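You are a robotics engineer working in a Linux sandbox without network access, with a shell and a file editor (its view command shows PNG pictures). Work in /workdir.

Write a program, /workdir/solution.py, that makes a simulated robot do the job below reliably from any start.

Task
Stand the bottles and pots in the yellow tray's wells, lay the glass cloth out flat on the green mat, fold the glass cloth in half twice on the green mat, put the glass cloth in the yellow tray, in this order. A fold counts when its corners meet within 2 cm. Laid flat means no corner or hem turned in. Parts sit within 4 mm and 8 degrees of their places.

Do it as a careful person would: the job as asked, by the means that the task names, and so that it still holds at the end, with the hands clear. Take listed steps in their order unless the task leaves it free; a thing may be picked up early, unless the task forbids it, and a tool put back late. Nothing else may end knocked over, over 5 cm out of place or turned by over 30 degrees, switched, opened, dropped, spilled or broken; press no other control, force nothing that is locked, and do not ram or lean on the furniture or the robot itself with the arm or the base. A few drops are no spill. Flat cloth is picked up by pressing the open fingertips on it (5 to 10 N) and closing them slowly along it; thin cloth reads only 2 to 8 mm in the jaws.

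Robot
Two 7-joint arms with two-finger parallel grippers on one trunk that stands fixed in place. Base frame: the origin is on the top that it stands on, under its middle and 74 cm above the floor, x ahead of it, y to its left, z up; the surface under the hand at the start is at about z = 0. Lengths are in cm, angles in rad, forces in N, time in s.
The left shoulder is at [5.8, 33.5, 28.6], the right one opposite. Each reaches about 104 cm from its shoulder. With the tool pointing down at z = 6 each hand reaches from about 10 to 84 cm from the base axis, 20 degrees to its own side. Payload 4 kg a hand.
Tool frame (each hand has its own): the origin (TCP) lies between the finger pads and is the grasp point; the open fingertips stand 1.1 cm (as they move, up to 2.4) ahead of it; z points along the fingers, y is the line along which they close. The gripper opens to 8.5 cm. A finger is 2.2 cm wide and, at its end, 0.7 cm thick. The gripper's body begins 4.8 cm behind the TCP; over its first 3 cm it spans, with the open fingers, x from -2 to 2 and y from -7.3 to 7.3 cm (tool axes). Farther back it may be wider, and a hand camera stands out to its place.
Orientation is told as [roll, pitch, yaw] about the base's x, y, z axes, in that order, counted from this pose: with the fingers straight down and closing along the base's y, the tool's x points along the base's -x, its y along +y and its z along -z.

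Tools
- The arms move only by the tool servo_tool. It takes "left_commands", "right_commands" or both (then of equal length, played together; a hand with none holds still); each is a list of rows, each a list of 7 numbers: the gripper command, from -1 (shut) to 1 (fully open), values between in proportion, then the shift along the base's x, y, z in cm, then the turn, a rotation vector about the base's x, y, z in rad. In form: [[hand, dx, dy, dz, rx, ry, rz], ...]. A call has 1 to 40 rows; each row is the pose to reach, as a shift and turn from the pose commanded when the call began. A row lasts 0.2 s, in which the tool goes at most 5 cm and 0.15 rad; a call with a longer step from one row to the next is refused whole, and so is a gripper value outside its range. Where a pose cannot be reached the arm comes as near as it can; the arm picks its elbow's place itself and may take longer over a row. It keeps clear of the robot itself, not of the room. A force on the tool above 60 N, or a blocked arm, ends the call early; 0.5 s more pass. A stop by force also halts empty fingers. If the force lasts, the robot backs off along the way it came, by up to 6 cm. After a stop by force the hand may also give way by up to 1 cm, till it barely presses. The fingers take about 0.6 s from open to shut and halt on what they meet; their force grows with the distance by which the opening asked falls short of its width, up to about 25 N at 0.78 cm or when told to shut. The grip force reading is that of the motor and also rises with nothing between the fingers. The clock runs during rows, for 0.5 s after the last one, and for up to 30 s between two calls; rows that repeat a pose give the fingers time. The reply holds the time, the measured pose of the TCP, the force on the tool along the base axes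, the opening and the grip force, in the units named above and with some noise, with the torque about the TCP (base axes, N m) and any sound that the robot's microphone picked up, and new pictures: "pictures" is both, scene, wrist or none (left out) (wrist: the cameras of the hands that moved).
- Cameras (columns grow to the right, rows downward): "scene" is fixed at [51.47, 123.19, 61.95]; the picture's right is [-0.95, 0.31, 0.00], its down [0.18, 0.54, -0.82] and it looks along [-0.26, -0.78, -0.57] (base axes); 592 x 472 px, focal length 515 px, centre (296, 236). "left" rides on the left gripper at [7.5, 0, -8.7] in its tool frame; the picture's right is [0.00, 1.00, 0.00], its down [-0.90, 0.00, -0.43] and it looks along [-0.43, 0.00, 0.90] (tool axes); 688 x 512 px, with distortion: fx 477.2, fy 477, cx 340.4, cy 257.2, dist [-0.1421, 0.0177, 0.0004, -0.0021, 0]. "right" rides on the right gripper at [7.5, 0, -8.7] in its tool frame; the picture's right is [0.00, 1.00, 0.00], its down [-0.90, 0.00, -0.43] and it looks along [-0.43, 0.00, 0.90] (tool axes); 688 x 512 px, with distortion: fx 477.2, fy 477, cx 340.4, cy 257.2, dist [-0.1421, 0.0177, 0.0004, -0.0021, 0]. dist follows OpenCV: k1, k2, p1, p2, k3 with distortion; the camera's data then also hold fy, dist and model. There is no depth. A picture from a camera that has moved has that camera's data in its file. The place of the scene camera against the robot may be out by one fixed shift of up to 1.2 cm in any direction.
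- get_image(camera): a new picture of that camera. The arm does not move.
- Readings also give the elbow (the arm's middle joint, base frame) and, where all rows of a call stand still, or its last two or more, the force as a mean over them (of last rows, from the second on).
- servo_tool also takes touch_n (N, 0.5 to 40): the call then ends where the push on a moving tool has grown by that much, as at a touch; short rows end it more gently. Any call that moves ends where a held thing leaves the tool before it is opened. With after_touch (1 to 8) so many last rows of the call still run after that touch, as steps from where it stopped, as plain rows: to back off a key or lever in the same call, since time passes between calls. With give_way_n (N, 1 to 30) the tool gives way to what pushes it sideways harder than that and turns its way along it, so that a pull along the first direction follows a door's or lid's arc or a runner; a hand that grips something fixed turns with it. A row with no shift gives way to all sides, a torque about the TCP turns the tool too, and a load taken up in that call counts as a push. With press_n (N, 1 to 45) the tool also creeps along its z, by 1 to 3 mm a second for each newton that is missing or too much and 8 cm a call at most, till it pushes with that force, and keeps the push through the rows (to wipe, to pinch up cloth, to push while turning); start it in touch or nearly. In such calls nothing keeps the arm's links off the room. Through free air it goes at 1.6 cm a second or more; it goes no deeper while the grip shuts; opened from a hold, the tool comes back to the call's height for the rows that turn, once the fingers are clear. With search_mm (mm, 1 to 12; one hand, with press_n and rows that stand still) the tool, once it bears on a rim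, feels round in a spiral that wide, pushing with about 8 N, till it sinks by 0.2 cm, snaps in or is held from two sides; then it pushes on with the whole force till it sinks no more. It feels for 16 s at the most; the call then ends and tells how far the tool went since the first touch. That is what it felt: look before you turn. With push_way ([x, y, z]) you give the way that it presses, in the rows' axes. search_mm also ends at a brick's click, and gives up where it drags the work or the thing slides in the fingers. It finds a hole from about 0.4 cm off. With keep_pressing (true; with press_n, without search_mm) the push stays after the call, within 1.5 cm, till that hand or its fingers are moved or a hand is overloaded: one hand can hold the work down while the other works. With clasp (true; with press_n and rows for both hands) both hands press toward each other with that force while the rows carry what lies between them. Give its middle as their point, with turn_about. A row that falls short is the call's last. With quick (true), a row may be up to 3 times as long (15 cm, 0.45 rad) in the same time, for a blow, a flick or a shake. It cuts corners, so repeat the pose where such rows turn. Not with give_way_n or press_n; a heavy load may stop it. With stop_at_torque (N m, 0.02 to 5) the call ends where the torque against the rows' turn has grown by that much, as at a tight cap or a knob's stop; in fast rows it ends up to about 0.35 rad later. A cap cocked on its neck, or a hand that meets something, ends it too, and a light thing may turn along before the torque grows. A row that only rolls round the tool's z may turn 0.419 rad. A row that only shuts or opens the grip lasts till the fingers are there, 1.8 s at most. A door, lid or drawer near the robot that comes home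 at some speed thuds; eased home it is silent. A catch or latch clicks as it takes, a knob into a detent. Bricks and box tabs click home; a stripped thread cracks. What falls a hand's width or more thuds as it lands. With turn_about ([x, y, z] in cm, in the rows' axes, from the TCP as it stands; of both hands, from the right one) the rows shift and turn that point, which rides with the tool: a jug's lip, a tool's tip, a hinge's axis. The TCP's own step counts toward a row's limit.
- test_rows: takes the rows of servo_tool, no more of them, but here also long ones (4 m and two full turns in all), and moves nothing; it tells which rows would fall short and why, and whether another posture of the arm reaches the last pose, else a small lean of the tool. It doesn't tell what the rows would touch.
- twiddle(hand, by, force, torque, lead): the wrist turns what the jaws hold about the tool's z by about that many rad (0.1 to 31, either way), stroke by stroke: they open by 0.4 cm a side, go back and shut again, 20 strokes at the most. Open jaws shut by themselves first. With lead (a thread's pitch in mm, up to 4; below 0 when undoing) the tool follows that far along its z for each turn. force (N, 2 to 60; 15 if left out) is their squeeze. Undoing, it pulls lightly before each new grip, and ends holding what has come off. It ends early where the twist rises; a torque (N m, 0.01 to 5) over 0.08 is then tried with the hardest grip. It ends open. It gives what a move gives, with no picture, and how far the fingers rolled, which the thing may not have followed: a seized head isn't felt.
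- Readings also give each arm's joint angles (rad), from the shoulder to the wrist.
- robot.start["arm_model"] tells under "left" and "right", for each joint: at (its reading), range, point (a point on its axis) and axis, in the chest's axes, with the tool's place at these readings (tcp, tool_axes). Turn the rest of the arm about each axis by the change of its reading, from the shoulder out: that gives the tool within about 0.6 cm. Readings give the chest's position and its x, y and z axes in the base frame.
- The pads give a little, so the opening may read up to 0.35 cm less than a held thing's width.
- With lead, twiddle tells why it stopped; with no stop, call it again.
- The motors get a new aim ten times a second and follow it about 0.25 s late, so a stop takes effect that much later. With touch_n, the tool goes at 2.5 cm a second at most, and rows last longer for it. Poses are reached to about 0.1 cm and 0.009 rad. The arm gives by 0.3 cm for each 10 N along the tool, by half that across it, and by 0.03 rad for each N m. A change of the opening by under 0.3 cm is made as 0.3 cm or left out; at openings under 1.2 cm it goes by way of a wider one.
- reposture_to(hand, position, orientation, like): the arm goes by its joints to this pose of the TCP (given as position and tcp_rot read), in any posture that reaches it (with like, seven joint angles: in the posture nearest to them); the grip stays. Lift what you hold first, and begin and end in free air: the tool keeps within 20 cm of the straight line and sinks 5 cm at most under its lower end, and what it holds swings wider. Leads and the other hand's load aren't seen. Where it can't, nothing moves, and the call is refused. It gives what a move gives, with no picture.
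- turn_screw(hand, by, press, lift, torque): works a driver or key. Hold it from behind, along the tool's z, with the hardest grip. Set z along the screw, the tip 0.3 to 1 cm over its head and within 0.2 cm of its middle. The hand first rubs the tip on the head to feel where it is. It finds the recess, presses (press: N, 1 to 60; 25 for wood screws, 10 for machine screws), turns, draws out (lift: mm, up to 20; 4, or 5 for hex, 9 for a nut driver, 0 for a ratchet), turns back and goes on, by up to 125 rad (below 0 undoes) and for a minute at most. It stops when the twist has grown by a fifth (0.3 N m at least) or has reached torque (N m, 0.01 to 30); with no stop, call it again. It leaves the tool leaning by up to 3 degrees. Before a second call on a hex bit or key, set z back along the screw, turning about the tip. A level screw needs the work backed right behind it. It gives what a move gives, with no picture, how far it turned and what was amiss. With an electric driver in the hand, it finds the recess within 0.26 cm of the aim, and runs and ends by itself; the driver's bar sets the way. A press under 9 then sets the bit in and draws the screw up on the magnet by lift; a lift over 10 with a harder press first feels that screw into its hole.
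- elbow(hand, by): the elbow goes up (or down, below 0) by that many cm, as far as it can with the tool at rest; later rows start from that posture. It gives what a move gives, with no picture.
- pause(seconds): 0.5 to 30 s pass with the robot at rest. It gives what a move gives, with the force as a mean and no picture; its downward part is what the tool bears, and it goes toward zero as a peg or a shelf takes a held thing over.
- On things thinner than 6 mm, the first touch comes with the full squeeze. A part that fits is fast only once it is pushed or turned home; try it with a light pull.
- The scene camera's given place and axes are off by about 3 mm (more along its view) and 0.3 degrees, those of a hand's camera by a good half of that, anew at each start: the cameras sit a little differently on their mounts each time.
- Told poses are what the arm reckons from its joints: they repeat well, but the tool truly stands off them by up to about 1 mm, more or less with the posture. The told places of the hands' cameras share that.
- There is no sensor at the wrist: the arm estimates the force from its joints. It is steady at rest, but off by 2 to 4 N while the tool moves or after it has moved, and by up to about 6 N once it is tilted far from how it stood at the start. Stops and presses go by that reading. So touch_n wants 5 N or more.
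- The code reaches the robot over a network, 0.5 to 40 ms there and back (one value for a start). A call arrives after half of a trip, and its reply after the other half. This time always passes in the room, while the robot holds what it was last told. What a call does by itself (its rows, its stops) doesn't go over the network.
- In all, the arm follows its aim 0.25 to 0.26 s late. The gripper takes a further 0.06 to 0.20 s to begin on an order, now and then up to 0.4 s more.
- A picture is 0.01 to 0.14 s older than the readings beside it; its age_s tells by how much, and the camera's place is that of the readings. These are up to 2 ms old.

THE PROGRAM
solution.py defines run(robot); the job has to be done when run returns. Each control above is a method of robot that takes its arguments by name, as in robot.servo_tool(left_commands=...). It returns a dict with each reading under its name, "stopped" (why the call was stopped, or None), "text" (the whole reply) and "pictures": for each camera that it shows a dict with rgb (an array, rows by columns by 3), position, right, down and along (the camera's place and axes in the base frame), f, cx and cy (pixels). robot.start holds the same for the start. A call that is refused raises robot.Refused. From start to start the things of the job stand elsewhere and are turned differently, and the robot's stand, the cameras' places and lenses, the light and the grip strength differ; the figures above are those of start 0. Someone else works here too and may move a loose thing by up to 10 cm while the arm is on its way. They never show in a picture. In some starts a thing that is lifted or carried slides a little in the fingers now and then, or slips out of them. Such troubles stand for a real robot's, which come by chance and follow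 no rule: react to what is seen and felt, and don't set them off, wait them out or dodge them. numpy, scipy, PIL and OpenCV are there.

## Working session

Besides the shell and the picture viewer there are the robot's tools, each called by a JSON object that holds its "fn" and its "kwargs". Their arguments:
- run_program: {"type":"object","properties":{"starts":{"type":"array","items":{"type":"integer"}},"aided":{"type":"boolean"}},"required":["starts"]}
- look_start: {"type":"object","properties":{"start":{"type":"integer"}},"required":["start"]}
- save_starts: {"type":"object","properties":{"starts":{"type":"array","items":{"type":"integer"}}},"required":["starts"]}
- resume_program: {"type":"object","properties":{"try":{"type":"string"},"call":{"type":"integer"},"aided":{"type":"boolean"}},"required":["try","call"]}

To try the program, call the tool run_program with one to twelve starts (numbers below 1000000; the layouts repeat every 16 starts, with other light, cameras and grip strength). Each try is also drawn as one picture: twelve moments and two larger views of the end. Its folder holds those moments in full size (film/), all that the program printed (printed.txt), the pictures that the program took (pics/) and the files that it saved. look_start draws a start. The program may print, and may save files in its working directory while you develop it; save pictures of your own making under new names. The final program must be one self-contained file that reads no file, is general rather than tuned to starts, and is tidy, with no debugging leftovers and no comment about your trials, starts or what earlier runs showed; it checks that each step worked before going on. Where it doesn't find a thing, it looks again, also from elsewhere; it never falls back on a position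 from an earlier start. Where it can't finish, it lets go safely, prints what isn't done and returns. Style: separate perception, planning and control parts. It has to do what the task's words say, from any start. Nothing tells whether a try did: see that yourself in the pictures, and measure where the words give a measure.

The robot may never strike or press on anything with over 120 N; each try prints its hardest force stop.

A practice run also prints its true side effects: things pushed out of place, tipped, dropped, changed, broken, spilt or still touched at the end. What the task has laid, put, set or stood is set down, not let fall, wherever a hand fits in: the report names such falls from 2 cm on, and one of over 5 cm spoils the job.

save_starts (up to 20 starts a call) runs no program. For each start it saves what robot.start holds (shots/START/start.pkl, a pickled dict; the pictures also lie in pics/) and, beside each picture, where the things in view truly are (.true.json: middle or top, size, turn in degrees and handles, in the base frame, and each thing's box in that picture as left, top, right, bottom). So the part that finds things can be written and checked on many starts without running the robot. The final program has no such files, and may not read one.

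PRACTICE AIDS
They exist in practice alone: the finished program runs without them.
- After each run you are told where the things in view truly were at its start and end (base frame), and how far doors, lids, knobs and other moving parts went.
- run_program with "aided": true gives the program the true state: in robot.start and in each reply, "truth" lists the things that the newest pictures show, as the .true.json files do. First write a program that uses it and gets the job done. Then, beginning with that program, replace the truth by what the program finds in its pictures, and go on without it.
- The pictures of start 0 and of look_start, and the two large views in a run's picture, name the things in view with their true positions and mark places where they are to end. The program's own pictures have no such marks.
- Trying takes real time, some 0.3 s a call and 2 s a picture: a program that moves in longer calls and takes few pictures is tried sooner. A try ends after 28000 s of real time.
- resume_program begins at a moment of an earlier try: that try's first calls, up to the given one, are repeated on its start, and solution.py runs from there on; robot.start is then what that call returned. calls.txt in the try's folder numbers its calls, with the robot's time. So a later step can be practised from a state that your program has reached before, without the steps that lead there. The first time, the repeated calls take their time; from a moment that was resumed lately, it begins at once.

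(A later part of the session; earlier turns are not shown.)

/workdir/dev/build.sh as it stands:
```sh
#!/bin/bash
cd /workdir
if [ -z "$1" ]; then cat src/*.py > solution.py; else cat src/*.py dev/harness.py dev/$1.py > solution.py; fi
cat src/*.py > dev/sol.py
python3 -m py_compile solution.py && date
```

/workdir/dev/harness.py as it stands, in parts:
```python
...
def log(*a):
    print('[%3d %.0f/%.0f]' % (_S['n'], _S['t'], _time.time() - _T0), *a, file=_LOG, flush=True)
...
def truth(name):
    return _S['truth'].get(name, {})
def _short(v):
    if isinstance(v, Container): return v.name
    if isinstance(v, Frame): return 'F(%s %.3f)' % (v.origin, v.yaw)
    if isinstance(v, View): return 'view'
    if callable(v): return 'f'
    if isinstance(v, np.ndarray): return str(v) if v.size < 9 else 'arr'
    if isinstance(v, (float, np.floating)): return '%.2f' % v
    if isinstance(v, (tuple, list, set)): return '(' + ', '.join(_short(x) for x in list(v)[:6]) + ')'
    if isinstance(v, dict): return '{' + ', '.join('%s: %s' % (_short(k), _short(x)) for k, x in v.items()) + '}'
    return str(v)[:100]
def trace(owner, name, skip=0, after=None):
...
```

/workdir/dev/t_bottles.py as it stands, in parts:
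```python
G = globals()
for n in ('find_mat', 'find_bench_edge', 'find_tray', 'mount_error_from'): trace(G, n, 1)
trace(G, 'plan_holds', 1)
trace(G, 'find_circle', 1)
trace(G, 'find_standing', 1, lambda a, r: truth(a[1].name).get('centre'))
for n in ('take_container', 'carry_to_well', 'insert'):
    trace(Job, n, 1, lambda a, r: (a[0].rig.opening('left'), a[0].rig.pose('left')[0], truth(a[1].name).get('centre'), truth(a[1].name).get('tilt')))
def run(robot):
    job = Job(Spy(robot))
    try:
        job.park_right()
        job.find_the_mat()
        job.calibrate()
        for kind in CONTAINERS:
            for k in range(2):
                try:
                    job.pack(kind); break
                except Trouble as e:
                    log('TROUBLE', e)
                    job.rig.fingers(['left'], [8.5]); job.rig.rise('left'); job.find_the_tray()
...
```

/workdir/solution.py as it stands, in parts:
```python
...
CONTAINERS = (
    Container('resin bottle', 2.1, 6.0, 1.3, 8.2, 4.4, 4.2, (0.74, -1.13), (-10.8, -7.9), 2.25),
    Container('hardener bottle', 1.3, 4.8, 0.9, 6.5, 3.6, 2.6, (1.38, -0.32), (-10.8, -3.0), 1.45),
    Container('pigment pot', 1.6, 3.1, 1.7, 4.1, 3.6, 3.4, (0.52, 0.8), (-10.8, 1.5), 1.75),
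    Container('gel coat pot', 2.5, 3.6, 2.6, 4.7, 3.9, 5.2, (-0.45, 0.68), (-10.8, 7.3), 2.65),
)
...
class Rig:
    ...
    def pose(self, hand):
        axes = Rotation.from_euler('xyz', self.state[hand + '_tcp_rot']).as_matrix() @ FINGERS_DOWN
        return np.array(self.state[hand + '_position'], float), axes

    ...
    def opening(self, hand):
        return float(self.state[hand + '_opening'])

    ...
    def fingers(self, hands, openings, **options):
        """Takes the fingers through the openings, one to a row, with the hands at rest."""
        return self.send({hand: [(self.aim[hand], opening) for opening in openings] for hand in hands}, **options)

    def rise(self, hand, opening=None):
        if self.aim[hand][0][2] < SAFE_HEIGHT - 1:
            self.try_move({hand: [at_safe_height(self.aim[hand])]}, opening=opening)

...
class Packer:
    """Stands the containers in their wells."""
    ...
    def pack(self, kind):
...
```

{"fn": "run_program", "kwargs": {"starts": [0,4,1,2,7,13], "aided": true}}

```text
start 0: the program ran to its end; ended at 42 s after 16 calls; force stops 0; side effects: none; picture: runs/008_start0/film.png
truly, at the start (base frame, cm): resin bottle middle [4.3, 13.6, 4.1], turned 131.0 degrees; hardener bottle middle [0.7, 56.9, 3.3], turned 13.0 degrees; pigment pot middle [11.6, 15.8, 2.1], turned -127.0 degrees; gel coat pot middle [5.5, 73.2, 2.4], turned -13.0 degrees; glass cloth middle [31.0, 5.8, 2.0], its own corners [[25.6, 0.7, 0.9], [28.2, 13.8, 0.1], [24.0, 10.5, 3.4], [41.3, -0.9, 0.1]], 27% lying open; green mat top [23.5, 43.0, 0.3], turned -90.0 degrees; yellow tray top [32.1, 77.5, 0.4], turned -90.0 degrees; yellow tray middle [28.5, 77.5, 1.2], turned 90.0 degrees; shackle pack middle [28.5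, -15.0, 0.8], turned 5.0 degrees
truly, at the end (base frame, cm): resin bottle middle [4.3, 13.6, 4.1], turned 131.0 degrees; pigment pot middle [11.6, 15.8, 2.1], turned -127.0 degrees; gel coat pot middle [5.5, 73.2, 2.4], turned -13.0 degrees; glass cloth middle [31.0, 5.8, 2.0], its own corners [[25.6, 0.7, 0.9], [28.2, 13.8, 0.1], [24.0, 10.5, 3.4], [41.3, -0.9, 0.1]], 27% lying open; green mat top [23.5, 43.0, 0.3], turned -90.0 degrees; yellow tray top [32.1, 77.5, 0.4], turned -90.0 degrees; yellow tray middle [28.5, 77.5, 1.2], turned 90.0 degrees; brown mailer right inner wall middle [32.0, -26.6, 0.2], turned to 0.0 degrees (shut 90.0, open 0.0); brown mailer right wall top middle [32.0, -30.0, 0.2], turned to 0.0 degrees (shut 90.0, open 0.0); brown mailer right front ear middle [40.4, -34.6, 0.2], turned to -0.0 degrees (shut 90.0, open 0.0); brown mailer right outer wall middle [32.0, -33.5, 0.2], turned to -0.0 degrees (shut 90.0, open 0.0); shackle pack middle [28.5, -15.0, 0.8], turned 5.0 degrees; brown mailer right back ear middle [23.6, -34.6, 0.2], turned to 0.0 degrees (shut 90.0, open 0.0); brown mailer front wall middle [40.5, -46.0, 0.2], turned to 0.0 degrees (shut 90.0, open 0.0); brown mailer middle [32.0, -46.0, 0.2], turned 90.0 degrees; brown mailer back wall middle [23.4, -46.0, 0.2], turned to -0.0 degrees (shut 90.0, open 0.0)
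truly, parts that move: brown mailer right inner wall turns from 90 (shut) to 0 (open) degrees: 0 at the start, 0 to 0 on the way, 0 at the end; brown mailer right wall top turns from 90 (shut) to 0 (open) degrees: 0 at the start, 0 to 0 on the way, 0 at the end; brown mailer right front ear turns from 90 (shut) to 0 (open) degrees: -0 at the start, -0 to -0 on the way, -0 at the end; brown mailer right outer wall turns from 90 (shut) to 0 (open) degrees: -0 at the start, -0 to -0 on the way, -0 at the end; brown mailer right back ear turns from 90 (shut) to 0 (open) degrees: 0 at the start, 0 to 0 on the way, 0 at the end; brown mailer back wall turns from 90 (shut) to 0 (open) degrees: -0 at the start, -0 to -0 on the way, -0 at the end; brown mailer right lid wing turns from 90 (shut) to 0 (open) degrees: 0 at the start, 0 to 0 on the way, 0 at the end; brown mailer lid turns from 90 (shut) to 0 (open) degrees: -0 at the start, -0 to -0 on the way, -0 at the end

start 4: the program ran to its end; ended at 42 s after 16 calls; force stops 0; side effects: none; picture: runs/008_start4/film.png
truly, at the start (base frame, cm): resin bottle middle [20.3, 8.0, 4.1], turned -17.0 degrees; hardener bottle middle [9.9, 84.8, 3.3], turned 24.0 degrees; pigment pot middle [14.9, 17.2, 2.1], turned -111.0 degrees; gel coat pot middle [1.2, 88.1, 2.4], turned 87.0 degrees; glass cloth middle [31.0, 4.6, 1.5], its own corners [[25.4, -1.8, 1.3], [23.1, 9.2, 0.1], [27.2, 10.6, 0.8], [48.0, -1.9, 0.0]], 41% lying open; green mat top [23.5, 43.0, 0.3], turned -90.0 degrees; yellow tray top [32.1, 77.5, 0.4], turned -90.0 degrees; shackle pack middle [28.5, -15.0, 0.8], turned 5.0 degrees; yellow tray middle [28.5, 77.5, 1.2], turned 90.0 degrees; brown mailer right inner wall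 middle [32.0, -26.6, 0.2], turned to 0.0 degrees (shut 90.0, open 0.0)
truly, at the end (base frame, cm): resin bottle middle [20.3, 8.0, 4.1], turned -17.0 degrees; hardener bottle middle [9.9, 84.8, 3.3], turned 24.0 degrees; pigment pot middle [14.9, 17.2, 2.1], turned -111.0 degrees; gel coat pot middle [1.2, 88.1, 2.4], turned 87.0 degrees; glass cloth middle [31.0, 4.6, 1.5], its own corners [[25.4, -1.8, 1.3], [23.1, 9.2, 0.1], [27.2, 10.6, 0.8], [48.0, -1.9, 0.0]], 41% lying open; green mat top [23.5, 43.0, 0.3], turned -90.0 degrees; yellow tray top [32.1, 77.5, 0.4], turned -90.0 degrees; yellow tray middle [28.5, 77.5, 1.2], turned 90.0 degrees; brown mailer right inner wall middle [32.0, -26.6, 0.2], turned to 0.0 degrees (shut 90.0, open 0.0); brown mailer right wall top middle [32.0, -30.0, 0.2], turned to 0.0 degrees (shut 90.0, open 0.0); brown mailer right front ear middle [40.4, -34.6, 0.2], turned to -0.0 degrees (shut 90.0, open 0.0); brown mailer right outer wall middle [32.0, -33.5, 0.2], turned to -0.0 degrees (shut 90.0, open 0.0); shackle pack middle [28.5, -15.0, 0.8], turned 5.0 degrees; brown mailer right back ear middle [23.6, -34.6, 0.2], turned to 0.0 degrees (shut 90.0, open 0.0); brown mailer front wall middle [40.5, -46.0, 0.2], turned to 0.0 degrees (shut 90.0, open 0.0); brown mailer middle [32.0, -46.0, 0.2], turned 90.0 degrees
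truly, parts that move: brown mailer right inner wall turns from 90 (shut) to 0 (open) degrees: 0 at the start, 0 to 0 on the way, 0 at the end; brown mailer right front ear turns from 90 (shut) to 0 (open) degrees: -0 at the start, -0 to -0 on the way, -0 at the end; brown mailer right outer wall turns from 90 (shut) to 0 (open) degrees: -0 at the start, -0 to -0 on the way, -0 at the end; brown mailer right back ear turns from 90 (shut) to 0 (open) degrees: 0 at the start, 0 to 0 on the way, 0 at the end; brown mailer front wall turns from 90 (shut) to 0 (open) degrees: 0 at the start, 0 to 0 on the way, 0 at the end; brown mailer back wall turns from 90 (shut) to 0 (open) degrees: -0 at the start, -0 to -0 on the way, -0 at the end; brown mailer right lid wing turns from 90 (shut) to 0 (open) degrees: 0 at the start, 0 to 0 on the way, 0 at the end; brown mailer right wall top turns from 90 (shut) to 0 (open) degrees: 0 at the start, 0 to 0 on the way, 0 at the end

start 1: the program ran to its end; ended at 44 s after 16 calls; force stops 0; side effects: none; picture: runs/008_start1/film.png
truly, at the start (base frame, cm): resin bottle middle [14.8, 6.8, 4.1], turned -178.0 degrees; hardener bottle middle [5.7, 73.2, 3.3], turned -74.0 degrees; pigment pot middle [15.4, 0.3, 2.1], turned -79.0 degrees; gel coat pot middle [3.6, 65.6, 2.4], turned -173.0 degrees; glass cloth middle [33.6, 1.9, 2.0], its own corners [[30.5, -3.0, 1.8], [30.4, 8.2, 1.0], [27.1, 5.4, 2.8], [44.3, -7.6, 0.2]], 25% lying open; green mat top [23.5, 38.0, 0.3], turned -90.0 degrees; yellow tray top [32.1, 72.5, 0.4], turned -90.0 degrees; yellow tray middle [28.5, 72.5, 1.2], turned 90.0 degrees; shackle pack middle [28.5, -20.0, 0.8], turned 5.0 degrees
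truly, at the end (base frame, cm): resin bottle middle [14.8, 6.8, 4.1], turned -178.0 degrees; hardener bottle middle [5.7, 73.2, 3.3], turned -74.0 degrees; pigment pot middle [15.4, 0.3, 2.1], turned -79.0 degrees; gel coat pot middle [3.6, 65.6, 2.4], turned -173.0 degrees; glass cloth middle [33.6, 1.9, 2.0], its own corners [[30.5, -3.0, 1.8], [30.4, 8.2, 1.0], [27.1, 5.4, 2.8], [44.3, -7.6, 0.2]], 25% lying open; green mat top [23.5, 38.0, 0.3], turned -90.0 degrees; yellow tray top [32.1, 72.5, 0.4], turned -90.0 degrees; yellow tray middle [28.5, 72.5, 1.2], turned 90.0 degrees; brown mailer right inner wall middle [32.0, -31.6, 0.2], turned to 0.0 degrees (shut 90.0, open 0.0); shackle pack middle [28.5, -20.0, 0.8], turned 5.0 degrees; brown mailer right wall top middle [32.0, -35.0, 0.2], turned to 0.0 degrees (shut 90.0, open 0.0); brown mailer right front ear middle [40.4, -39.6, 0.2], turned to -0.0 degrees (shut 90.0, open 0.0); brown mailer right outer wall middle [32.0, -38.5, 0.2], turned to -0.0 degrees (shut 90.0, open 0.0); brown mailer right back ear middle [23.6, -39.6, 0.2], turned to 0.0 degrees (shut 90.0, open 0.0); brown mailer front wall middle [40.5, -51.0, 0.2], turned to 0.0 degrees (shut 90.0, open 0.0); brown mailer middle [32.0, -51.0, 0.2], turned 90.0 degrees
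truly, parts that move: brown mailer right inner wall turns from 90 (shut) to 0 (open) degrees: 0 at the start, 0 to 0 on the way, 0 at the end; brown mailer right wall top turns from 90 (shut) to 0 (open) degrees: 0 at the start, 0 to 0 on the way, 0 at the end; brown mailer right front ear turns from 90 (shut) to 0 (open) degrees: -0 at the start, -0 to -0 on the way, -0 at the end; brown mailer right outer wall turns from 90 (shut) to 0 (open) degrees: -0 at the start, -0 to -0 on the way, -0 at the end; brown mailer right back ear turns from 90 (shut) to 0 (open) degrees: 0 at the start, 0 to 0 on the way, 0 at the end; brown mailer front wall turns from 90 (shut) to 0 (open) degrees: 0 at the start, 0 to 0 on the way, 0 at the end

start 2: the program ran to its end; ended at 45 s after 17 calls; force stops 0; side effects: none; picture: runs/008_start2/film.png
truly, at the start (base frame, cm): resin bottle middle [13.8, 9.3, 4.1], turned -88.0 degrees; hardener bottle middle [3.1, 69.5, 3.3], turned -111.0 degrees; pigment pot middle [7.8, 8.1, 2.1], turned -157.0 degrees; gel coat pot middle [1.6, 77.3, 2.4], turned -120.0 degrees; glass cloth middle [27.0, 3.9, 1.7], its own corners [[19.3, 1.9, 2.7], [23.3, 13.7, 0.3], [24.7, 9.7, 1.8], [35.5, -8.6, 0.1]], 29% lying open; green mat top [23.5, 43.0, 0.3], turned -90.0 degrees; yellow tray top [32.1, 77.5, 0.4], turned -90.0 degrees; shackle pack middle [28.5, -15.0, 0.8], turned 5.0 degrees; brown mailer right inner wall middle [32.0, -26.6, 0.2], turned to 0.0 degrees (shut 90.0, open 0.0); yellow tray middle [28.5, 77.5, 1.2], turned 90.0 degrees; brown mailer right wall top middle [32.0, -30.0, 0.2], turned to 0.0 degrees (shut 90.0, open 0.0)
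truly, at the end (base frame, cm): resin bottle middle [13.8, 9.3, 4.1], turned -88.0 degrees; hardener bottle middle [3.1, 69.5, 3.3], turned -111.0 degrees; pigment pot middle [7.8, 8.1, 2.1], turned -157.0 degrees; gel coat pot middle [1.6, 77.3, 2.4], turned -120.0 degrees; glass cloth middle [27.0, 3.9, 1.7], its own corners [[19.3, 1.9, 2.7], [23.3, 13.7, 0.3], [24.7, 9.7, 1.8], [35.5, -8.6, 0.1]], 29% lying open; green mat top [23.5, 43.0, 0.3], turned -90.0 degrees; yellow tray top [32.1, 77.5, 0.4], turned -90.0 degrees; yellow tray middle [28.5, 77.5, 1.2], turned 90.0 degrees; brown mailer right inner wall middle [32.0, -26.6, 0.2], turned to 0.0 degrees (shut 90.0, open 0.0); brown mailer right wall top middle [32.0, -30.0, 0.2], turned to 0.0 degrees (shut 90.0, open 0.0); brown mailer right front ear middle [40.4, -34.6, 0.2], turned to -0.0 degrees (shut 90.0, open 0.0); brown mailer right outer wall middle [32.0, -33.5, 0.2], turned to -0.0 degrees (shut 90.0, open 0.0); shackle pack middle [28.5, -15.0, 0.8], turned 5.0 degrees; brown mailer right back ear middle [23.6, -34.6, 0.2], turned to 0.0 degrees (shut 90.0, open 0.0); brown mailer front wall middle [40.5, -46.0, 0.2], turned to 0.0 degrees (shut 90.0, open 0.0); brown mailer middle [32.0, -46.0, 0.2], turned 90.0 degrees
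truly, parts that move: brown mailer right inner wall turns from 90 (shut) to 0 (open) degrees: 0 at the start, 0 to 0 on the way, 0 at the end; brown mailer right wall top turns from 90 (shut) to 0 (open) degrees: 0 at the start, 0 to 0 on the way, 0 at the end; brown mailer right front ear turns from 90 (shut) to 0 (open) degrees: -0 at the start, -0 to -0 on the way, -0 at the end; brown mailer right outer wall turns from 90 (shut) to 0 (open) degrees: -0 at the start, -0 to -0 on the way, -0 at the end; brown mailer right back ear turns from 90 (shut) to 0 (open) degrees: 0 at the start, 0 to 0 on the way, 0 at the end; brown mailer front wall turns from 90 (shut) to 0 (open) degrees: 0 at the start, 0 to 0 on the way, 0 at the end; brown mailer back wall turns from 90 (shut) to 0 (open) degrees: -0 at the start, -0 to -0 on the way, -0 at the end

start 7: the program ran to its end; ended at 44 s after 17 calls; force stops 0; side effects: none; picture: runs/008_start7/film.png
truly, at the start (base frame, cm): resin bottle middle [16.3, 11.8, 4.1], turned 59.0 degrees; hardener bottle middle [5.5, 68.1, 3.3], turned -22.0 degrees; pigment pot middle [8.4, 2.5, 2.1], turned -38.0 degrees; gel coat pot middle [-1.5, 75.0, 2.4], turned -126.0 degrees; glass cloth middle [33.0, 1.9, 1.8], its own corners [[32.6, -4.1, 0.1], [29.8, 8.6, 0.1], [30.3, 13.4, 4.7], [41.3, -9.7, 0.1]], 26% lying open; green mat top [23.5, 43.0, 0.3], turned -90.0 degrees; yellow tray top [32.1, 77.5, 0.4], turned -90.0 degrees; shackle pack middle [28.5, -15.0, 0.8], turned 5.0 degrees; brown mailer right inner wall middle [32.0, -26.6, 0.2], turned to 0.0 degrees (shut 90.0, open 0.0); yellow tray middle [28.5, 77.5, 1.2], turned 90.0 degrees
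truly, at the end (base frame, cm): resin bottle middle [16.3, 11.8, 4.1], turned 59.0 degrees; hardener bottle middle [5.5, 68.1, 3.3], turned -22.0 degrees; pigment pot middle [8.4, 2.5, 2.1], turned -38.0 degrees; gel coat pot middle [-1.5, 75.0, 2.4], turned -126.0 degrees; glass cloth middle [33.0, 1.9, 1.8], its own corners [[32.6, -4.1, 0.1], [29.8, 8.6, 0.1], [30.3, 13.4, 4.7], [41.3, -9.7, 0.1]], 26% lying open; green mat top [23.5, 43.0, 0.3], turned -90.0 degrees; yellow tray top [32.1, 77.5, 0.4], turned -90.0 degrees; yellow tray middle [28.5, 77.5, 1.2], turned 90.0 degrees; brown mailer right inner wall middle [32.0, -26.6, 0.2], turned to 0.0 degrees (shut 90.0, open 0.0); brown mailer right wall top middle [32.0, -30.0, 0.2], turned to 0.0 degrees (shut 90.0, open 0.0); brown mailer right front ear middle [40.4, -34.6, 0.2], turned to -0.0 degrees (shut 90.0, open 0.0); brown mailer right outer wall middle [32.0, -33.5, 0.2], turned to -0.0 degrees (shut 90.0, open 0.0); shackle pack middle [28.5, -15.0, 0.8], turned 5.0 degrees; brown mailer right back ear middle [23.6, -34.6, 0.2], turned to 0.0 degrees (shut 90.0, open 0.0); brown mailer front wall middle [40.5, -46.0, 0.2], turned to 0.0 degrees (shut 90.0, open 0.0); brown mailer middle [32.0, -46.0, 0.2], turned 90.0 degrees
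truly, parts that move: brown mailer right inner wall turns from 90 (shut) to 0 (open) degrees: 0 at the start, 0 to 0 on the way, 0 at the end; brown mailer right front ear turns from 90 (shut) to 0 (open) degrees: -0 at the start, -0 to -0 on the way, -0 at the end; brown mailer right outer wall turns from 90 (shut) to 0 (open) degrees: -0 at the start, -0 to -0 on the way, -0 at the end; brown mailer front wall turns from 90 (shut) to 0 (open) degrees: 0 at the start, 0 to 0 on the way, 0 at the end; brown mailer right lid wing turns from 90 (shut) to 0 (open) degrees: 0 at the start, 0 to 0 on the way, 0 at the end; brown mailer left front ear turns from 90 (shut) to 0 (open) degrees: -0 at the start, -0 to -0 on the way, -0 at the end; brown mailer lid turns from 90 (shut) to 0 (open) degrees: -0 at the start, -0 to -0 on the way, -0 at the end; brown mailer right wall top turns from 90 (shut) to 0 (open) degrees: 0 at the start, 0 to 0 on the way, 0 at the end

start 13: the program ran to its end; ended at 42 s after 16 calls; force stops 0; side effects: none; picture: runs/008_start13/film.png
truly, at the start (base frame, cm): resin bottle middle [13.1, 1.8, 4.1], turned 10.0 degrees; hardener bottle middle [-1.5, 76.4, 3.3], turned 62.0 degrees; pigment pot middle [5.7, 10.4, 2.1], turned -71.0 degrees; gel coat pot middle [6.5, 83.9, 2.4], turned -43.0 degrees; glass cloth middle [33.6, 8.7, 2.0], its own corners [[31.4, 5.5, 1.4], [30.2, 15.8, 0.1], [27.4, 11.5, 3.3], [43.5, -0.2, 0.2]], 23% lying open; green mat top [23.5, 43.0, 0.3], turned -90.0 degrees; yellow tray top [32.1, 77.5, 0.4], turned -90.0 degrees; shackle pack middle [28.5, -15.0, 0.8], turned 5.0 degrees; brown mailer right inner wall middle [32.0, -26.6, 0.2], turned to 0.0 degrees (shut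 90.0, open 0.0); brown mailer right wall top middle [32.0, -30.0, 0.2], turned to 0.0 degrees (shut 90.0, open 0.0); yellow tray middle [28.5, 77.5, 1.2], turned 90.0 degrees
truly, at the end (base frame, cm): resin bottle middle [13.1, 1.8, 4.1], turned 10.0 degrees; hardener bottle middle [-1.5, 76.4, 3.3], turned 62.0 degrees; pigment pot middle [5.7, 10.4, 2.1], turned -71.0 degrees; gel coat pot middle [6.5, 83.9, 2.4], turned -43.0 degrees; glass cloth middle [33.6, 8.7, 2.0], its own corners [[31.4, 5.5, 1.4], [30.2, 15.8, 0.1], [27.4, 11.5, 3.3], [43.5, -0.2, 0.2]], 23% lying open; green mat top [23.5, 43.0, 0.3], turned -90.0 degrees; yellow tray top [32.1, 77.5, 0.4], turned -90.0 degrees; yellow tray middle [28.5, 77.5, 1.2], turned 90.0 degrees; brown mailer right inner wall middle [32.0, -26.6, 0.2], turned to 0.0 degrees (shut 90.0, open 0.0); brown mailer right wall top middle [32.0, -30.0, 0.2], turned to 0.0 degrees (shut 90.0, open 0.0); brown mailer right front ear middle [40.4, -34.6, 0.2], turned to -0.0 degrees (shut 90.0, open 0.0); brown mailer right outer wall middle [32.0, -33.5, 0.2], turned to -0.0 degrees (shut 90.0, open 0.0); shackle pack middle [28.5, -15.0, 0.8], turned 5.0 degrees; brown mailer right back ear middle [23.6, -34.6, 0.2], turned to 0.0 degrees (shut 90.0, open 0.0); brown mailer front wall middle [40.5, -46.0, 0.2], turned to 0.0 degrees (shut 90.0, open 0.0); brown mailer middle [32.0, -46.0, 0.2], turned 90.0 degrees
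truly, parts that move: brown mailer right inner wall turns from 90 (shut) to 0 (open) degrees: 0 at the start, 0 to 0 on the way, 0 at the end; brown mailer right wall top turns from 90 (shut) to 0 (open) degrees: 0 at the start, 0 to 0 on the way, 0 at the end; brown mailer right front ear turns from 90 (shut) to 0 (open) degrees: -0 at the start, -0 to -0 on the way, -0 at the end; brown mailer right outer wall turns from 90 (shut) to 0 (open) degrees: -0 at the start, -0 to -0 on the way, -0 at the end; brown mailer right back ear turns from 90 (shut) to 0 (open) degrees: 0 at the start, 0 to 0 on the way, 0 at the end; brown mailer front wall turns from 90 (shut) to 0 (open) degrees: 0 at the start, 0 to 0 on the way, 0 at the end; brown mailer back wall turns from 90 (shut) to 0 (open) degrees: -0 at the start, -0 to -0 on the way, -0 at the end
```

```bash
cd /workdir && tail -3 runs/008_start0/log.txt; python3 - <<'E'
p='/workdir/dev/harness.py'; s=open(p).read()
s+='''G = globals()
for n in ('find_mat', 'find_tray', 'mount_error_from'): trace(G, n, 1)
trace(G, 'plan_holds', 1)
for n in ('take', 'insert', 'put_aside', 'bring_out'):
    trace(Packer, n, 1, lambda a, r: (a[0].rig.opening('left'), a[0].rig.pose('left')[0], [(truth(k.name).get('centre'), truth(k.name).get('tilt')) for k in a if isinstance(k, Container)]))
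def cloth_truth():
    t = truth('glass cloth'); return (t.get('lies_open'), t.get('own_corners'))
trace(Folder, 'look_at_cloth', 1, lambda a, r: ('v%d' % _S['k'], int(r.area), [t.xy for t in r.corners], cloth_truth()))
trace(Folder, 'pinch', 1, lambda a, r: (a[0].rig.opening(a[1]), a[0].rig.pose(a[1])[0], a[0].rig.state[a[1] + '_force']))
def do_containers(scout, kinds=CONTAINERS):
    packer = Packer(scout)
    for kind in kinds:
        for k in range(4):
            try:
                packer.pack(kind); break
            except Trouble as e:
                log('TROUBLE', e)
                scout.rig.fingers(['left'], [8.5]); scout.rig.rise('left')
'''
s=s.replace("    if callable(v): return 'f'\n","    if callable(v): return 'f'\n    if isinstance(v, Cloth): return 'cloth'\n")
open(p,'w').write(s)
E
dev/build.sh t_lay1
cat > dev/fake.py <<'E'
"""Dry run of solution.py's cloth planning is not possible; this only checks names."""
import ast,sys,builtins
src=open('/workdir/solution.py').read(); t=ast.parse(src)
defined=set(dir(builtins))
for n in ast.walk(t):
    if isinstance(n,(ast.FunctionDef,ast.ClassDef)): defined.add(n.name)
    elif isinstance(n,ast.Name) and isinstance(n.ctx,ast.Store): defined.add(n.id)
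    elif isinstance(n,ast.arg): defined.add(n.arg)
    elif isinstance(n,ast.alias): defined.add((n.asname or n.name).split('.')[0])
    elif isinstance(n,ast.ExceptHandler) and n.name: defined.add(n.name)
print('undefined:',sorted({n.id for n in ast.walk(t) if isinstance(n,ast.Name) and n.id not in defined}))
attrs={n.name for n in ast.walk(t) if isinstance(n,ast.FunctionDef)}|{n.attr for n in ast.walk(t) if isinstance(n,ast.Attribute) and isinstance(n.ctx,ast.Store)}
own=('self','rig','room','scout','folder','packer','arm','view','grid','cloth')
print('unknown attrs:',sorted({n.attr for n in ast.walk(t) if isinstance(n,ast.Attribute) and n.attr not in attrs and ((isinstance(n.value,ast.Name) and n.value.id in own) or (isinstance(n.value,ast.Attribute) and n.value.attr in own))}))
used={n.id for n in ast.walk(t) if isinstance(n,ast.Name) and isinstance(n.ctx,ast.Load)}|{n.attr for n in ast.walk(t) if isinstance(n,ast.Attribute)}
print('unused:',sorted({n.name for n in ast.walk(t) if isinstance(n,(ast.FunctionDef,ast.ClassDef))}-used-{'run','__init__','__getattr__'}))
E
python3 dev/fake.py; sed -i 's|python3 -m py_compile solution.py && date|python3 -m py_compile solution.py \&\& python3 dev/fake.py \&\& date|' dev/build.sh
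```

```text
    ^^^^^^^^^^^^^
NameError: name 'do_containers' is not defined

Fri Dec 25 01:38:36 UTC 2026
undefined: []
unknown attrs: ['STEP', 'yaw']
unused: []
```

{"fn": "run_program", "kwargs": {"starts": [0,4,1,2,7], "aided": true}}

```text
start 0: the program ran to its end; ended at 221 s after 112 calls; force stops 0; side effects: none; picture: runs/009_start0/film.png
truly, at the start (base frame, cm): resin bottle middle [4.3, 13.6, 4.1], turned 131.0 degrees; hardener bottle middle [0.7, 56.9, 3.3], turned 13.0 degrees; pigment pot middle [11.6, 15.8, 2.1], turned -127.0 degrees; gel coat pot middle [5.5, 73.2, 2.4], turned -13.0 degrees; glass cloth middle [31.0, 5.8, 2.0], its own corners [[25.6, 0.7, 0.9], [28.2, 13.8, 0.1], [24.0, 10.5, 3.4], [41.3, -0.9, 0.1]], 27% lying open; green mat top [23.5, 43.0, 0.3], turned -90.0 degrees; yellow tray top [32.1, 77.5, 0.4], turned -90.0 degrees; yellow tray middle [28.5, 77.5, 1.2], turned 90.0 degrees; shackle pack middle [28.5, -15.0, 0.8], turned 5.0 degrees
truly, at the end (base frame, cm): resin bottle middle [17.7, 69.6, 4.5], turned -139.0 degrees; hardener bottle middle [17.7, 74.5, 3.7], turned 88.0 degrees; pigment pot middle [17.8, 79.0, 2.5], turned 23.0 degrees; gel coat pot middle [17.8, 84.9, 2.8], turned -28.0 degrees; glass cloth middle [31.0, 5.8, 2.0], its own corners [[25.6, 0.7, 0.9], [28.2, 13.8, 0.1], [24.0, 10.5, 3.4], [41.3, -0.9, 0.1]], 27% lying open; green mat top [23.5, 43.0, 0.3], turned -90.0 degrees; yellow tray top [32.1, 77.5, 0.4], turned -90.0 degrees; brown mailer right inner wall middle [32.0, -26.6, 0.2], turned to 0.0 degrees (shut 90.0, open 0.0); brown mailer right wall top middle [32.0, -30.0, 0.2], turned to 0.0 degrees (shut 90.0, open 0.0); brown mailer right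 front ear middle [40.4, -34.6, 0.2], turned to -0.0 degrees (shut 90.0, open 0.0); brown mailer right outer wall middle [32.0, -33.5, 0.2], turned to -0.0 degrees (shut 90.0, open 0.0); shackle pack middle [28.5, -15.0, 0.8], turned 5.0 degrees; brown mailer right back ear middle [23.6, -34.6, 0.2], turned to 0.0 degrees (shut 90.0, open 0.0); brown mailer front wall middle [40.5, -46.0, 0.2], turned to 0.0 degrees (shut 90.0, open 0.0); brown mailer middle [32.0, -46.0, 0.2], turned 90.0 degrees; brown mailer back wall middle [23.4, -46.0, 0.2], turned to -0.0 degrees (shut 90.0, open 0.0)
truly, parts that move: brown mailer right inner wall turns from 90 (shut) to 0 (open) degrees: 0 at the start, 0 to 0 on the way, 0 at the end; brown mailer right wall top turns from 90 (shut) to 0 (open) degrees: 0 at the start, 0 to 0 on the way, 0 at the end; brown mailer right front ear turns from 90 (shut) to 0 (open) degrees: -0 at the start, -0 to -0 on the way, -0 at the end; brown mailer right outer wall turns from 90 (shut) to 0 (open) degrees: -0 at the start, -0 to -0 on the way, -0 at the end; brown mailer right back ear turns from 90 (shut) to 0 (open) degrees: 0 at the start, 0 to 0 on the way, 0 at the end; brown mailer back wall turns from 90 (shut) to 0 (open) degrees: -0 at the start, -0 to -0 on the way, -0 at the end; brown mailer right lid wing turns from 90 (shut) to 0 (open) degrees: 0 at the start, 0 to 0 on the way, 0 at the end; brown mailer lid turns from 90 (shut) to 0 (open) degrees: -0 at the start, -0 to -0 on the way, -0 at the end

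start 4: the program ran to its end; ended at 228 s after 120 calls; force stops 0; side effects: none; picture: runs/009_start4/film.png
truly, at the start (base frame, cm): resin bottle middle [20.3, 8.0, 4.1], turned -17.0 degrees; hardener bottle middle [9.9, 84.8, 3.3], turned 24.0 degrees; pigment pot middle [14.9, 17.2, 2.1], turned -111.0 degrees; gel coat pot middle [1.2, 88.1, 2.4], turned 87.0 degrees; glass cloth middle [31.0, 4.6, 1.5], its own corners [[25.4, -1.8, 1.3], [23.1, 9.2, 0.1], [27.2, 10.6, 0.8], [48.0, -1.9, 0.0]], 41% lying open; green mat top [23.5, 43.0, 0.3], turned -90.0 degrees; yellow tray top [32.1, 77.5, 0.4], turned -90.0 degrees; shackle pack middle [28.5, -15.0, 0.8], turned 5.0 degrees; yellow tray middle [28.5, 77.5, 1.2], turned 90.0 degrees; brown mailer right inner wall middle [32.0, -26.6, 0.2], turned to 0.0 degrees (shut 90.0, open 0.0)
truly, at the end (base frame, cm): resin bottle middle [18.3, 69.7, 4.5], turned 118.0 degrees; hardener bottle middle [18.3, 74.6, 3.7], turned 67.0 degrees; pigment pot middle [18.4, 79.1, 2.5], turned 37.0 degrees; gel coat pot middle [18.4, 84.9, 2.8], turned 72.0 degrees; glass cloth middle [31.0, 4.7, 1.5], its own corners [[25.4, -1.8, 1.3], [23.3, 9.4, 0.1], [27.2, 10.6, 0.8], [48.0, -1.9, 0.0]], 41% lying open; green mat top [23.5, 43.0, 0.3], turned -90.0 degrees; yellow tray top [32.7, 77.4, 0.4], turned -90.0 degrees; brown mailer right inner wall middle [32.0, -26.6, 0.2], turned to 0.0 degrees (shut 90.0, open 0.0); brown mailer right wall top middle [32.0, -30.0, 0.2], turned to 0.0 degrees (shut 90.0, open 0.0); brown mailer right front ear middle [40.4, -34.6, 0.2], turned to -0.0 degrees (shut 90.0, open 0.0); brown mailer right outer wall middle [32.0, -33.5, 0.2], turned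 to -0.0 degrees (shut 90.0, open 0.0); shackle pack middle [28.5, -15.0, 0.8], turned 5.0 degrees; brown mailer right back ear middle [23.6, -34.6, 0.2], turned to 0.0 degrees (shut 90.0, open 0.0); brown mailer front wall middle [40.5, -46.0, 0.2], turned to 0.0 degrees (shut 90.0, open 0.0); brown mailer middle [32.0, -46.0, 0.2], turned 90.0 degrees; brown mailer back wall middle [23.4, -46.0, 0.2], turned to -0.0 degrees (shut 90.0, open 0.0)
truly, parts that move: brown mailer right inner wall turns from 90 (shut) to 0 (open) degrees: 0 at the start, 0 to 0 on the way, 0 at the end; brown mailer right front ear turns from 90 (shut) to 0 (open) degrees: -0 at the start, -0 to -0 on the way, -0 at the end; brown mailer right outer wall turns from 90 (shut) to 0 (open) degrees: -0 at the start, -0 to -0 on the way, -0 at the end; brown mailer right back ear turns from 90 (shut) to 0 (open) degrees: 0 at the start, 0 to 0 on the way, 0 at the end; brown mailer front wall turns from 90 (shut) to 0 (open) degrees: 0 at the start, 0 to 0 on the way, 0 at the end; brown mailer back wall turns from 90 (shut) to 0 (open) degrees: -0 at the start, -0 to -0 on the way, -0 at the end; brown mailer right lid wing turns from 90 (shut) to 0 (open) degrees: 0 at the start, 0 to 0 on the way, 0 at the end; brown mailer right wall top turns from 90 (shut) to 0 (open) degrees: 0 at the start, 0 to 0 on the way, 0 at the end

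start 1: the program ran to its end; ended at 219 s after 113 calls; force stops 0; side effects: none; picture: runs/009_start1/film.png
truly, at the start (base frame, cm): resin bottle middle [14.8, 6.8, 4.1], turned -178.0 degrees; hardener bottle middle [5.7, 73.2, 3.3], turned -74.0 degrees; pigment pot middle [15.4, 0.3, 2.1], turned -79.0 degrees; gel coat pot middle [3.6, 65.6, 2.4], turned -173.0 degrees; glass cloth middle [33.6, 1.9, 2.0], its own corners [[30.5, -3.0, 1.8], [30.4, 8.2, 1.0], [27.1, 5.4, 2.8], [44.3, -7.6, 0.2]], 25% lying open; green mat top [23.5, 38.0, 0.3], turned -90.0 degrees; yellow tray top [32.1, 72.5, 0.4], turned -90.0 degrees; yellow tray middle [28.5, 72.5, 1.2], turned 90.0 degrees; shackle pack middle [28.5, -20.0, 0.8], turned 5.0 degrees
truly, at the end (base frame, cm): resin bottle middle [17.7, 64.6, 4.5], turned -27.0 degrees; hardener bottle middle [17.8, 69.5, 3.7], turned -93.0 degrees; pigment pot middle [17.7, 73.9, 2.5], turned 64.0 degrees; gel coat pot middle [17.7, 79.9, 2.8], turned 172.0 degrees; glass cloth middle [33.6, 1.9, 2.0], its own corners [[30.5, -3.0, 1.8], [30.4, 8.2, 1.0], [27.1, 5.4, 2.8], [44.3, -7.6, 0.2]], 25% lying open; green mat top [23.5, 38.0, 0.3], turned -90.0 degrees; yellow tray top [32.1, 72.4, 0.4], turned -90.0 degrees; brown mailer right inner wall middle [32.0, -31.6, 0.2], turned to 0.0 degrees (shut 90.0, open 0.0); shackle pack middle [28.5, -20.0, 0.8], turned 5.0 degrees; brown mailer right wall top middle [32.0, -35.0, 0.2], turned to 0.0 degrees (shut 90.0, open 0.0); brown mailer right front ear middle [40.4, -39.6, 0.2], turned to -0.0 degrees (shut 90.0, open 0.0); brown mailer right outer wall middle [32.0, -38.5, 0.2], turned to -0.0 degrees (shut 90.0, open 0.0); brown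 mailer right back ear middle [23.6, -39.6, 0.2], turned to 0.0 degrees (shut 90.0, open 0.0); brown mailer front wall middle [40.5, -51.0, 0.2], turned to 0.0 degrees (shut 90.0, open 0.0); brown mailer middle [32.0, -51.0, 0.2], turned 90.0 degrees; brown mailer right lid wing middle [15.0, -40.5, 0.2], turned to 0.0 degrees (shut 90.0, open 0.0)
truly, parts that move: brown mailer right inner wall turns from 90 (shut) to 0 (open) degrees: 0 at the start, 0 to 0 on the way, 0 at the end; brown mailer right wall top turns from 90 (shut) to 0 (open) degrees: 0 at the start, 0 to 0 on the way, 0 at the end; brown mailer right outer wall turns from 90 (shut) to 0 (open) degrees: -0 at the start, -0 to -0 on the way, -0 at the end; brown mailer right back ear turns from 90 (shut) to 0 (open) degrees: 0 at the start, 0 to 0 on the way, 0 at the end; brown mailer right lid wing turns from 90 (shut) to 0 (open) degrees: 0 at the start, 0 to 0 on the way, 0 at the end; brown mailer right front ear turns from 90 (shut) to 0 (open) degrees: -0 at the start, -0 to -0 on the way, -0 at the end; brown mailer front wall turns from 90 (shut) to 0 (open) degrees: 0 at the start, 0 to 0 on the way, 0 at the end

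start 2: the program ran to its end; ended at 245 s after 124 calls; force stops 0; side effects: none; picture: runs/009_start2/film.png
truly, at the start (base frame, cm): resin bottle middle [13.8, 9.3, 4.1], turned -88.0 degrees; hardener bottle middle [3.1, 69.5, 3.3], turned -111.0 degrees; pigment pot middle [7.8, 8.1, 2.1], turned -157.0 degrees; gel coat pot middle [1.6, 77.3, 2.4], turned -120.0 degrees; glass cloth middle [27.0, 3.9, 1.7], its own corners [[19.3, 1.9, 2.7], [23.3, 13.7, 0.3], [24.7, 9.7, 1.8], [35.5, -8.6, 0.1]], 29% lying open; green mat top [23.5, 43.0, 0.3], turned -90.0 degrees; yellow tray top [32.1, 77.5, 0.4], turned -90.0 degrees; shackle pack middle [28.5, -15.0, 0.8], turned 5.0 degrees; brown mailer right inner wall middle [32.0, -26.6, 0.2], turned to 0.0 degrees (shut 90.0, open 0.0); yellow tray middle [28.5, 77.5, 1.2], turned 90.0 degrees; brown mailer right wall top middle [32.0, -30.0, 0.2], turned to 0.0 degrees (shut 90.0, open 0.0)
truly, at the end (base frame, cm): resin bottle middle [17.9, 69.5, 4.5], turned 2.0 degrees; hardener bottle middle [17.9, 74.5, 3.7], turned -126.0 degrees; pigment pot middle [17.9, 78.9, 2.5], turned -38.0 degrees; gel coat pot middle [17.9, 84.8, 2.8], turned -136.0 degrees; glass cloth middle [27.0, 3.9, 1.7], its own corners [[19.3, 1.9, 2.7], [23.3, 13.7, 0.3], [24.7, 9.7, 1.8], [35.5, -8.6, 0.1]], 29% lying open; green mat top [23.5, 43.0, 0.3], turned -90.0 degrees; yellow tray top [32.3, 77.4, 0.4], turned -90.0 degrees; brown mailer right inner wall middle [32.0, -26.6, 0.2], turned to 0.0 degrees (shut 90.0, open 0.0); brown mailer right wall top middle [32.0, -30.0, 0.2], turned to 0.0 degrees (shut 90.0, open 0.0); brown mailer right front ear middle [40.4, -34.6, 0.2], turned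 to -0.0 degrees (shut 90.0, open 0.0); brown mailer right outer wall middle [32.0, -33.5, 0.2], turned to -0.0 degrees (shut 90.0, open 0.0); shackle pack middle [28.5, -15.0, 0.8], turned 5.0 degrees; brown mailer right back ear middle [23.6, -34.6, 0.2], turned to 0.0 degrees (shut 90.0, open 0.0); brown mailer front wall middle [40.5, -46.0, 0.2], turned to 0.0 degrees (shut 90.0, open 0.0); brown mailer middle [32.0, -46.0, 0.2], turned 90.0 degrees; brown mailer back wall middle [23.4, -46.0, 0.2], turned to -0.0 degrees (shut 90.0, open 0.0)
truly, parts that move: brown mailer right inner wall turns from 90 (shut) to 0 (open) degrees: 0 at the start, 0 to 0 on the way, 0 at the end; brown mailer right wall top turns from 90 (shut) to 0 (open) degrees: 0 at the start, 0 to 0 on the way, 0 at the end; brown mailer right front ear turns from 90 (shut) to 0 (open) degrees: -0 at the start, -0 to -0 on the way, -0 at the end; brown mailer right outer wall turns from 90 (shut) to 0 (open) degrees: -0 at the start, -0 to -0 on the way, -0 at the end; brown mailer right back ear turns from 90 (shut) to 0 (open) degrees: 0 at the start, 0 to 0 on the way, 0 at the end; brown mailer front wall turns from 90 (shut) to 0 (open) degrees: 0 at the start, 0 to 0 on the way, 0 at the end; brown mailer back wall turns from 90 (shut) to 0 (open) degrees: -0 at the start, -0 to -0 on the way, -0 at the end

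start 7: the program ran to its end; ended at 241 s after 125 calls; force stops 0; side effects: none; picture: runs/009_start7/film.png
truly, at the start (base frame, cm): resin bottle middle [16.3, 11.8, 4.1], turned 59.0 degrees; hardener bottle middle [5.5, 68.1, 3.3], turned -22.0 degrees; pigment pot middle [8.4, 2.5, 2.1], turned -38.0 degrees; gel coat pot middle [-1.5, 75.0, 2.4], turned -126.0 degrees; glass cloth middle [33.0, 1.9, 1.8], its own corners [[32.6, -4.1, 0.1], [29.8, 8.6, 0.1], [30.3, 13.4, 4.7], [41.3, -9.7, 0.1]], 26% lying open; green mat top [23.5, 43.0, 0.3], turned -90.0 degrees; yellow tray top [32.1, 77.5, 0.4], turned -90.0 degrees; shackle pack middle [28.5, -15.0, 0.8], turned 5.0 degrees; brown mailer right inner wall middle [32.0, -26.6, 0.2], turned to 0.0 degrees (shut 90.0, open 0.0); yellow tray middle [28.5, 77.5, 1.2], turned 90.0 degrees
truly, at the end (base frame, cm): resin bottle middle [17.8, 69.4, 4.5], turned -147.0 degrees; hardener bottle middle [17.9, 74.4, 3.7], turned -36.0 degrees; pigment pot middle [17.8, 78.9, 2.5], turned 21.0 degrees; gel coat pot middle [17.8, 84.7, 2.8], turned -156.0 degrees; glass cloth middle [33.0, 1.9, 1.8], its own corners [[32.6, -4.1, 0.1], [29.8, 8.6, 0.1], [30.3, 13.4, 4.7], [41.3, -9.7, 0.1]], 26% lying open; green mat top [23.5, 43.0, 0.3], turned -90.0 degrees; yellow tray top [32.2, 77.4, 0.4], turned -90.0 degrees; brown mailer right inner wall middle [32.0, -26.6, 0.2], turned to 0.0 degrees (shut 90.0, open 0.0); brown mailer right wall top middle [32.0, -30.0, 0.2], turned to 0.0 degrees (shut 90.0, open 0.0); brown mailer right front ear middle [40.4, -34.6, 0.2], turned to -0.0 degrees (shut 90.0, open 0.0); brown mailer right outer wall middle [32.0, -33.5, 0.2], turned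 to -0.0 degrees (shut 90.0, open 0.0); shackle pack middle [28.5, -15.0, 0.8], turned 5.0 degrees; brown mailer right back ear middle [23.6, -34.6, 0.2], turned to 0.0 degrees (shut 90.0, open 0.0); brown mailer front wall middle [40.5, -46.0, 0.2], turned to 0.0 degrees (shut 90.0, open 0.0); brown mailer middle [32.0, -46.0, 0.2], turned 90.0 degrees; brown mailer back wall middle [23.4, -46.0, 0.2], turned to -0.0 degrees (shut 90.0, open 0.0)
truly, parts that move: brown mailer right inner wall turns from 90 (shut) to 0 (open) degrees: 0 at the start, 0 to 0 on the way, 0 at the end; brown mailer right front ear turns from 90 (shut) to 0 (open) degrees: -0 at the start, -0 to -0 on the way, -0 at the end; brown mailer right outer wall turns from 90 (shut) to 0 (open) degrees: -0 at the start, -0 to -0 on the way, -0 at the end; brown mailer front wall turns from 90 (shut) to 0 (open) degrees: 0 at the start, 0 to 0 on the way, 0 at the end; brown mailer right lid wing turns from 90 (shut) to 0 (open) degrees: 0 at the start, 0 to 0 on the way, 0 at the end; brown mailer left front ear turns from 90 (shut) to 0 (open) degrees: -0 at the start, -0 to -0 on the way, -0 at the end; brown mailer lid turns from 90 (shut) to 0 (open) degrees: -0 at the start, -0 to -0 on the way, -0 at the end; brown mailer right wall top turns from 90 (shut) to 0 (open) degrees: 0 at the start, 0 to 0 on the way, 0 at the end
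```

```bash
cd /workdir; tail -16 runs/009_start0/log.txt | cut -c1-250; grep -h TROUBLE runs/009_*/log.txt | cut -c1-200 | sort | uniq | head -20
```

```text
[111 220/279] look_at_cloth TROUBLE no view of [ 13. 112.]
[111 220/279] TROUBLE no view of [ 13. 112.]
[112 221/279] look_at_cloth TROUBLE no view of [ 13. 112.]
[112 221/279] Traceback (most recent call last):
  File "solution.py", line 1409, in run
    folder.look_at_cloth()
    ~~~~~~~~~~~~~~~~~~~~^^
  File "solution.py", line 1321, in g
    r = f(*a, **k)
  File "solution.py", line 1252, in look_at_cloth
    cloth = find_cloth(self.scout.overview(np.minimum(spot - [6, 0], [room.bench_edge - 18, np.inf]), 56, 0.28), room.cloth_ground)
                       ~~~~~~~~~~~~~~~~~~~^^^^^^^^^^^^^^^^^^^^^^^^^^^^^^^^^^^^^^^^^^^^^^^^^^^^^^^^^^^^^^^^^^^^^
  File "solution.py", line 1047, in overview
    raise Trouble(f'no view of {np.round(xy)}')
<run_path>.Trouble: no view of [ 13. 112.]

[ 26 74/119] TROUBLE the resin bottle is no longer where it stood
[ 26 74/119] take TROUBLE the resin bottle is no longer where it stood
[ 67 145/209] TROUBLE the pigment pot is no longer where it stood
[ 67 145/209] take TROUBLE the pigment pot is no longer where it stood
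[ 71 160/214] TROUBLE the pigment pot is no longer where it stood
[ 71 160/214] take TROUBLE the pigment pot is no longer where it stood
[108 216/276] TROUBLE no view of [ 13. 112.]
[108 216/276] look_at_cloth TROUBLE no view of [ 13. 112.]
[109 214/245] TROUBLE no view of [ 14. 107.]
[109 214/245] look_at_cloth TROUBLE no view of [ 14. 107.]
[109 219/278] TROUBLE no view of [ 13. 112.]
[109 219/278] look_at_cloth TROUBLE no view of [ 13. 112.]
[110 217/246] TROUBLE no view of [ 14. 107.]
[110 217/246] look_at_cloth TROUBLE no view of [ 14. 107.]
[110 220/278] TROUBLE no view of [ 13. 112.]
[110 220/278] look_at_cloth TROUBLE no view of [ 13. 112.]
[111 217/247] TROUBLE no view of [ 14. 107.]
[111 217/247] look_at_cloth TROUBLE no view of [ 14. 107.]
[111 220/279] TROUBLE no view of [ 13. 112.]
[111 220/279] look_at_cloth TROUBLE no view of [ 13. 112.]
```

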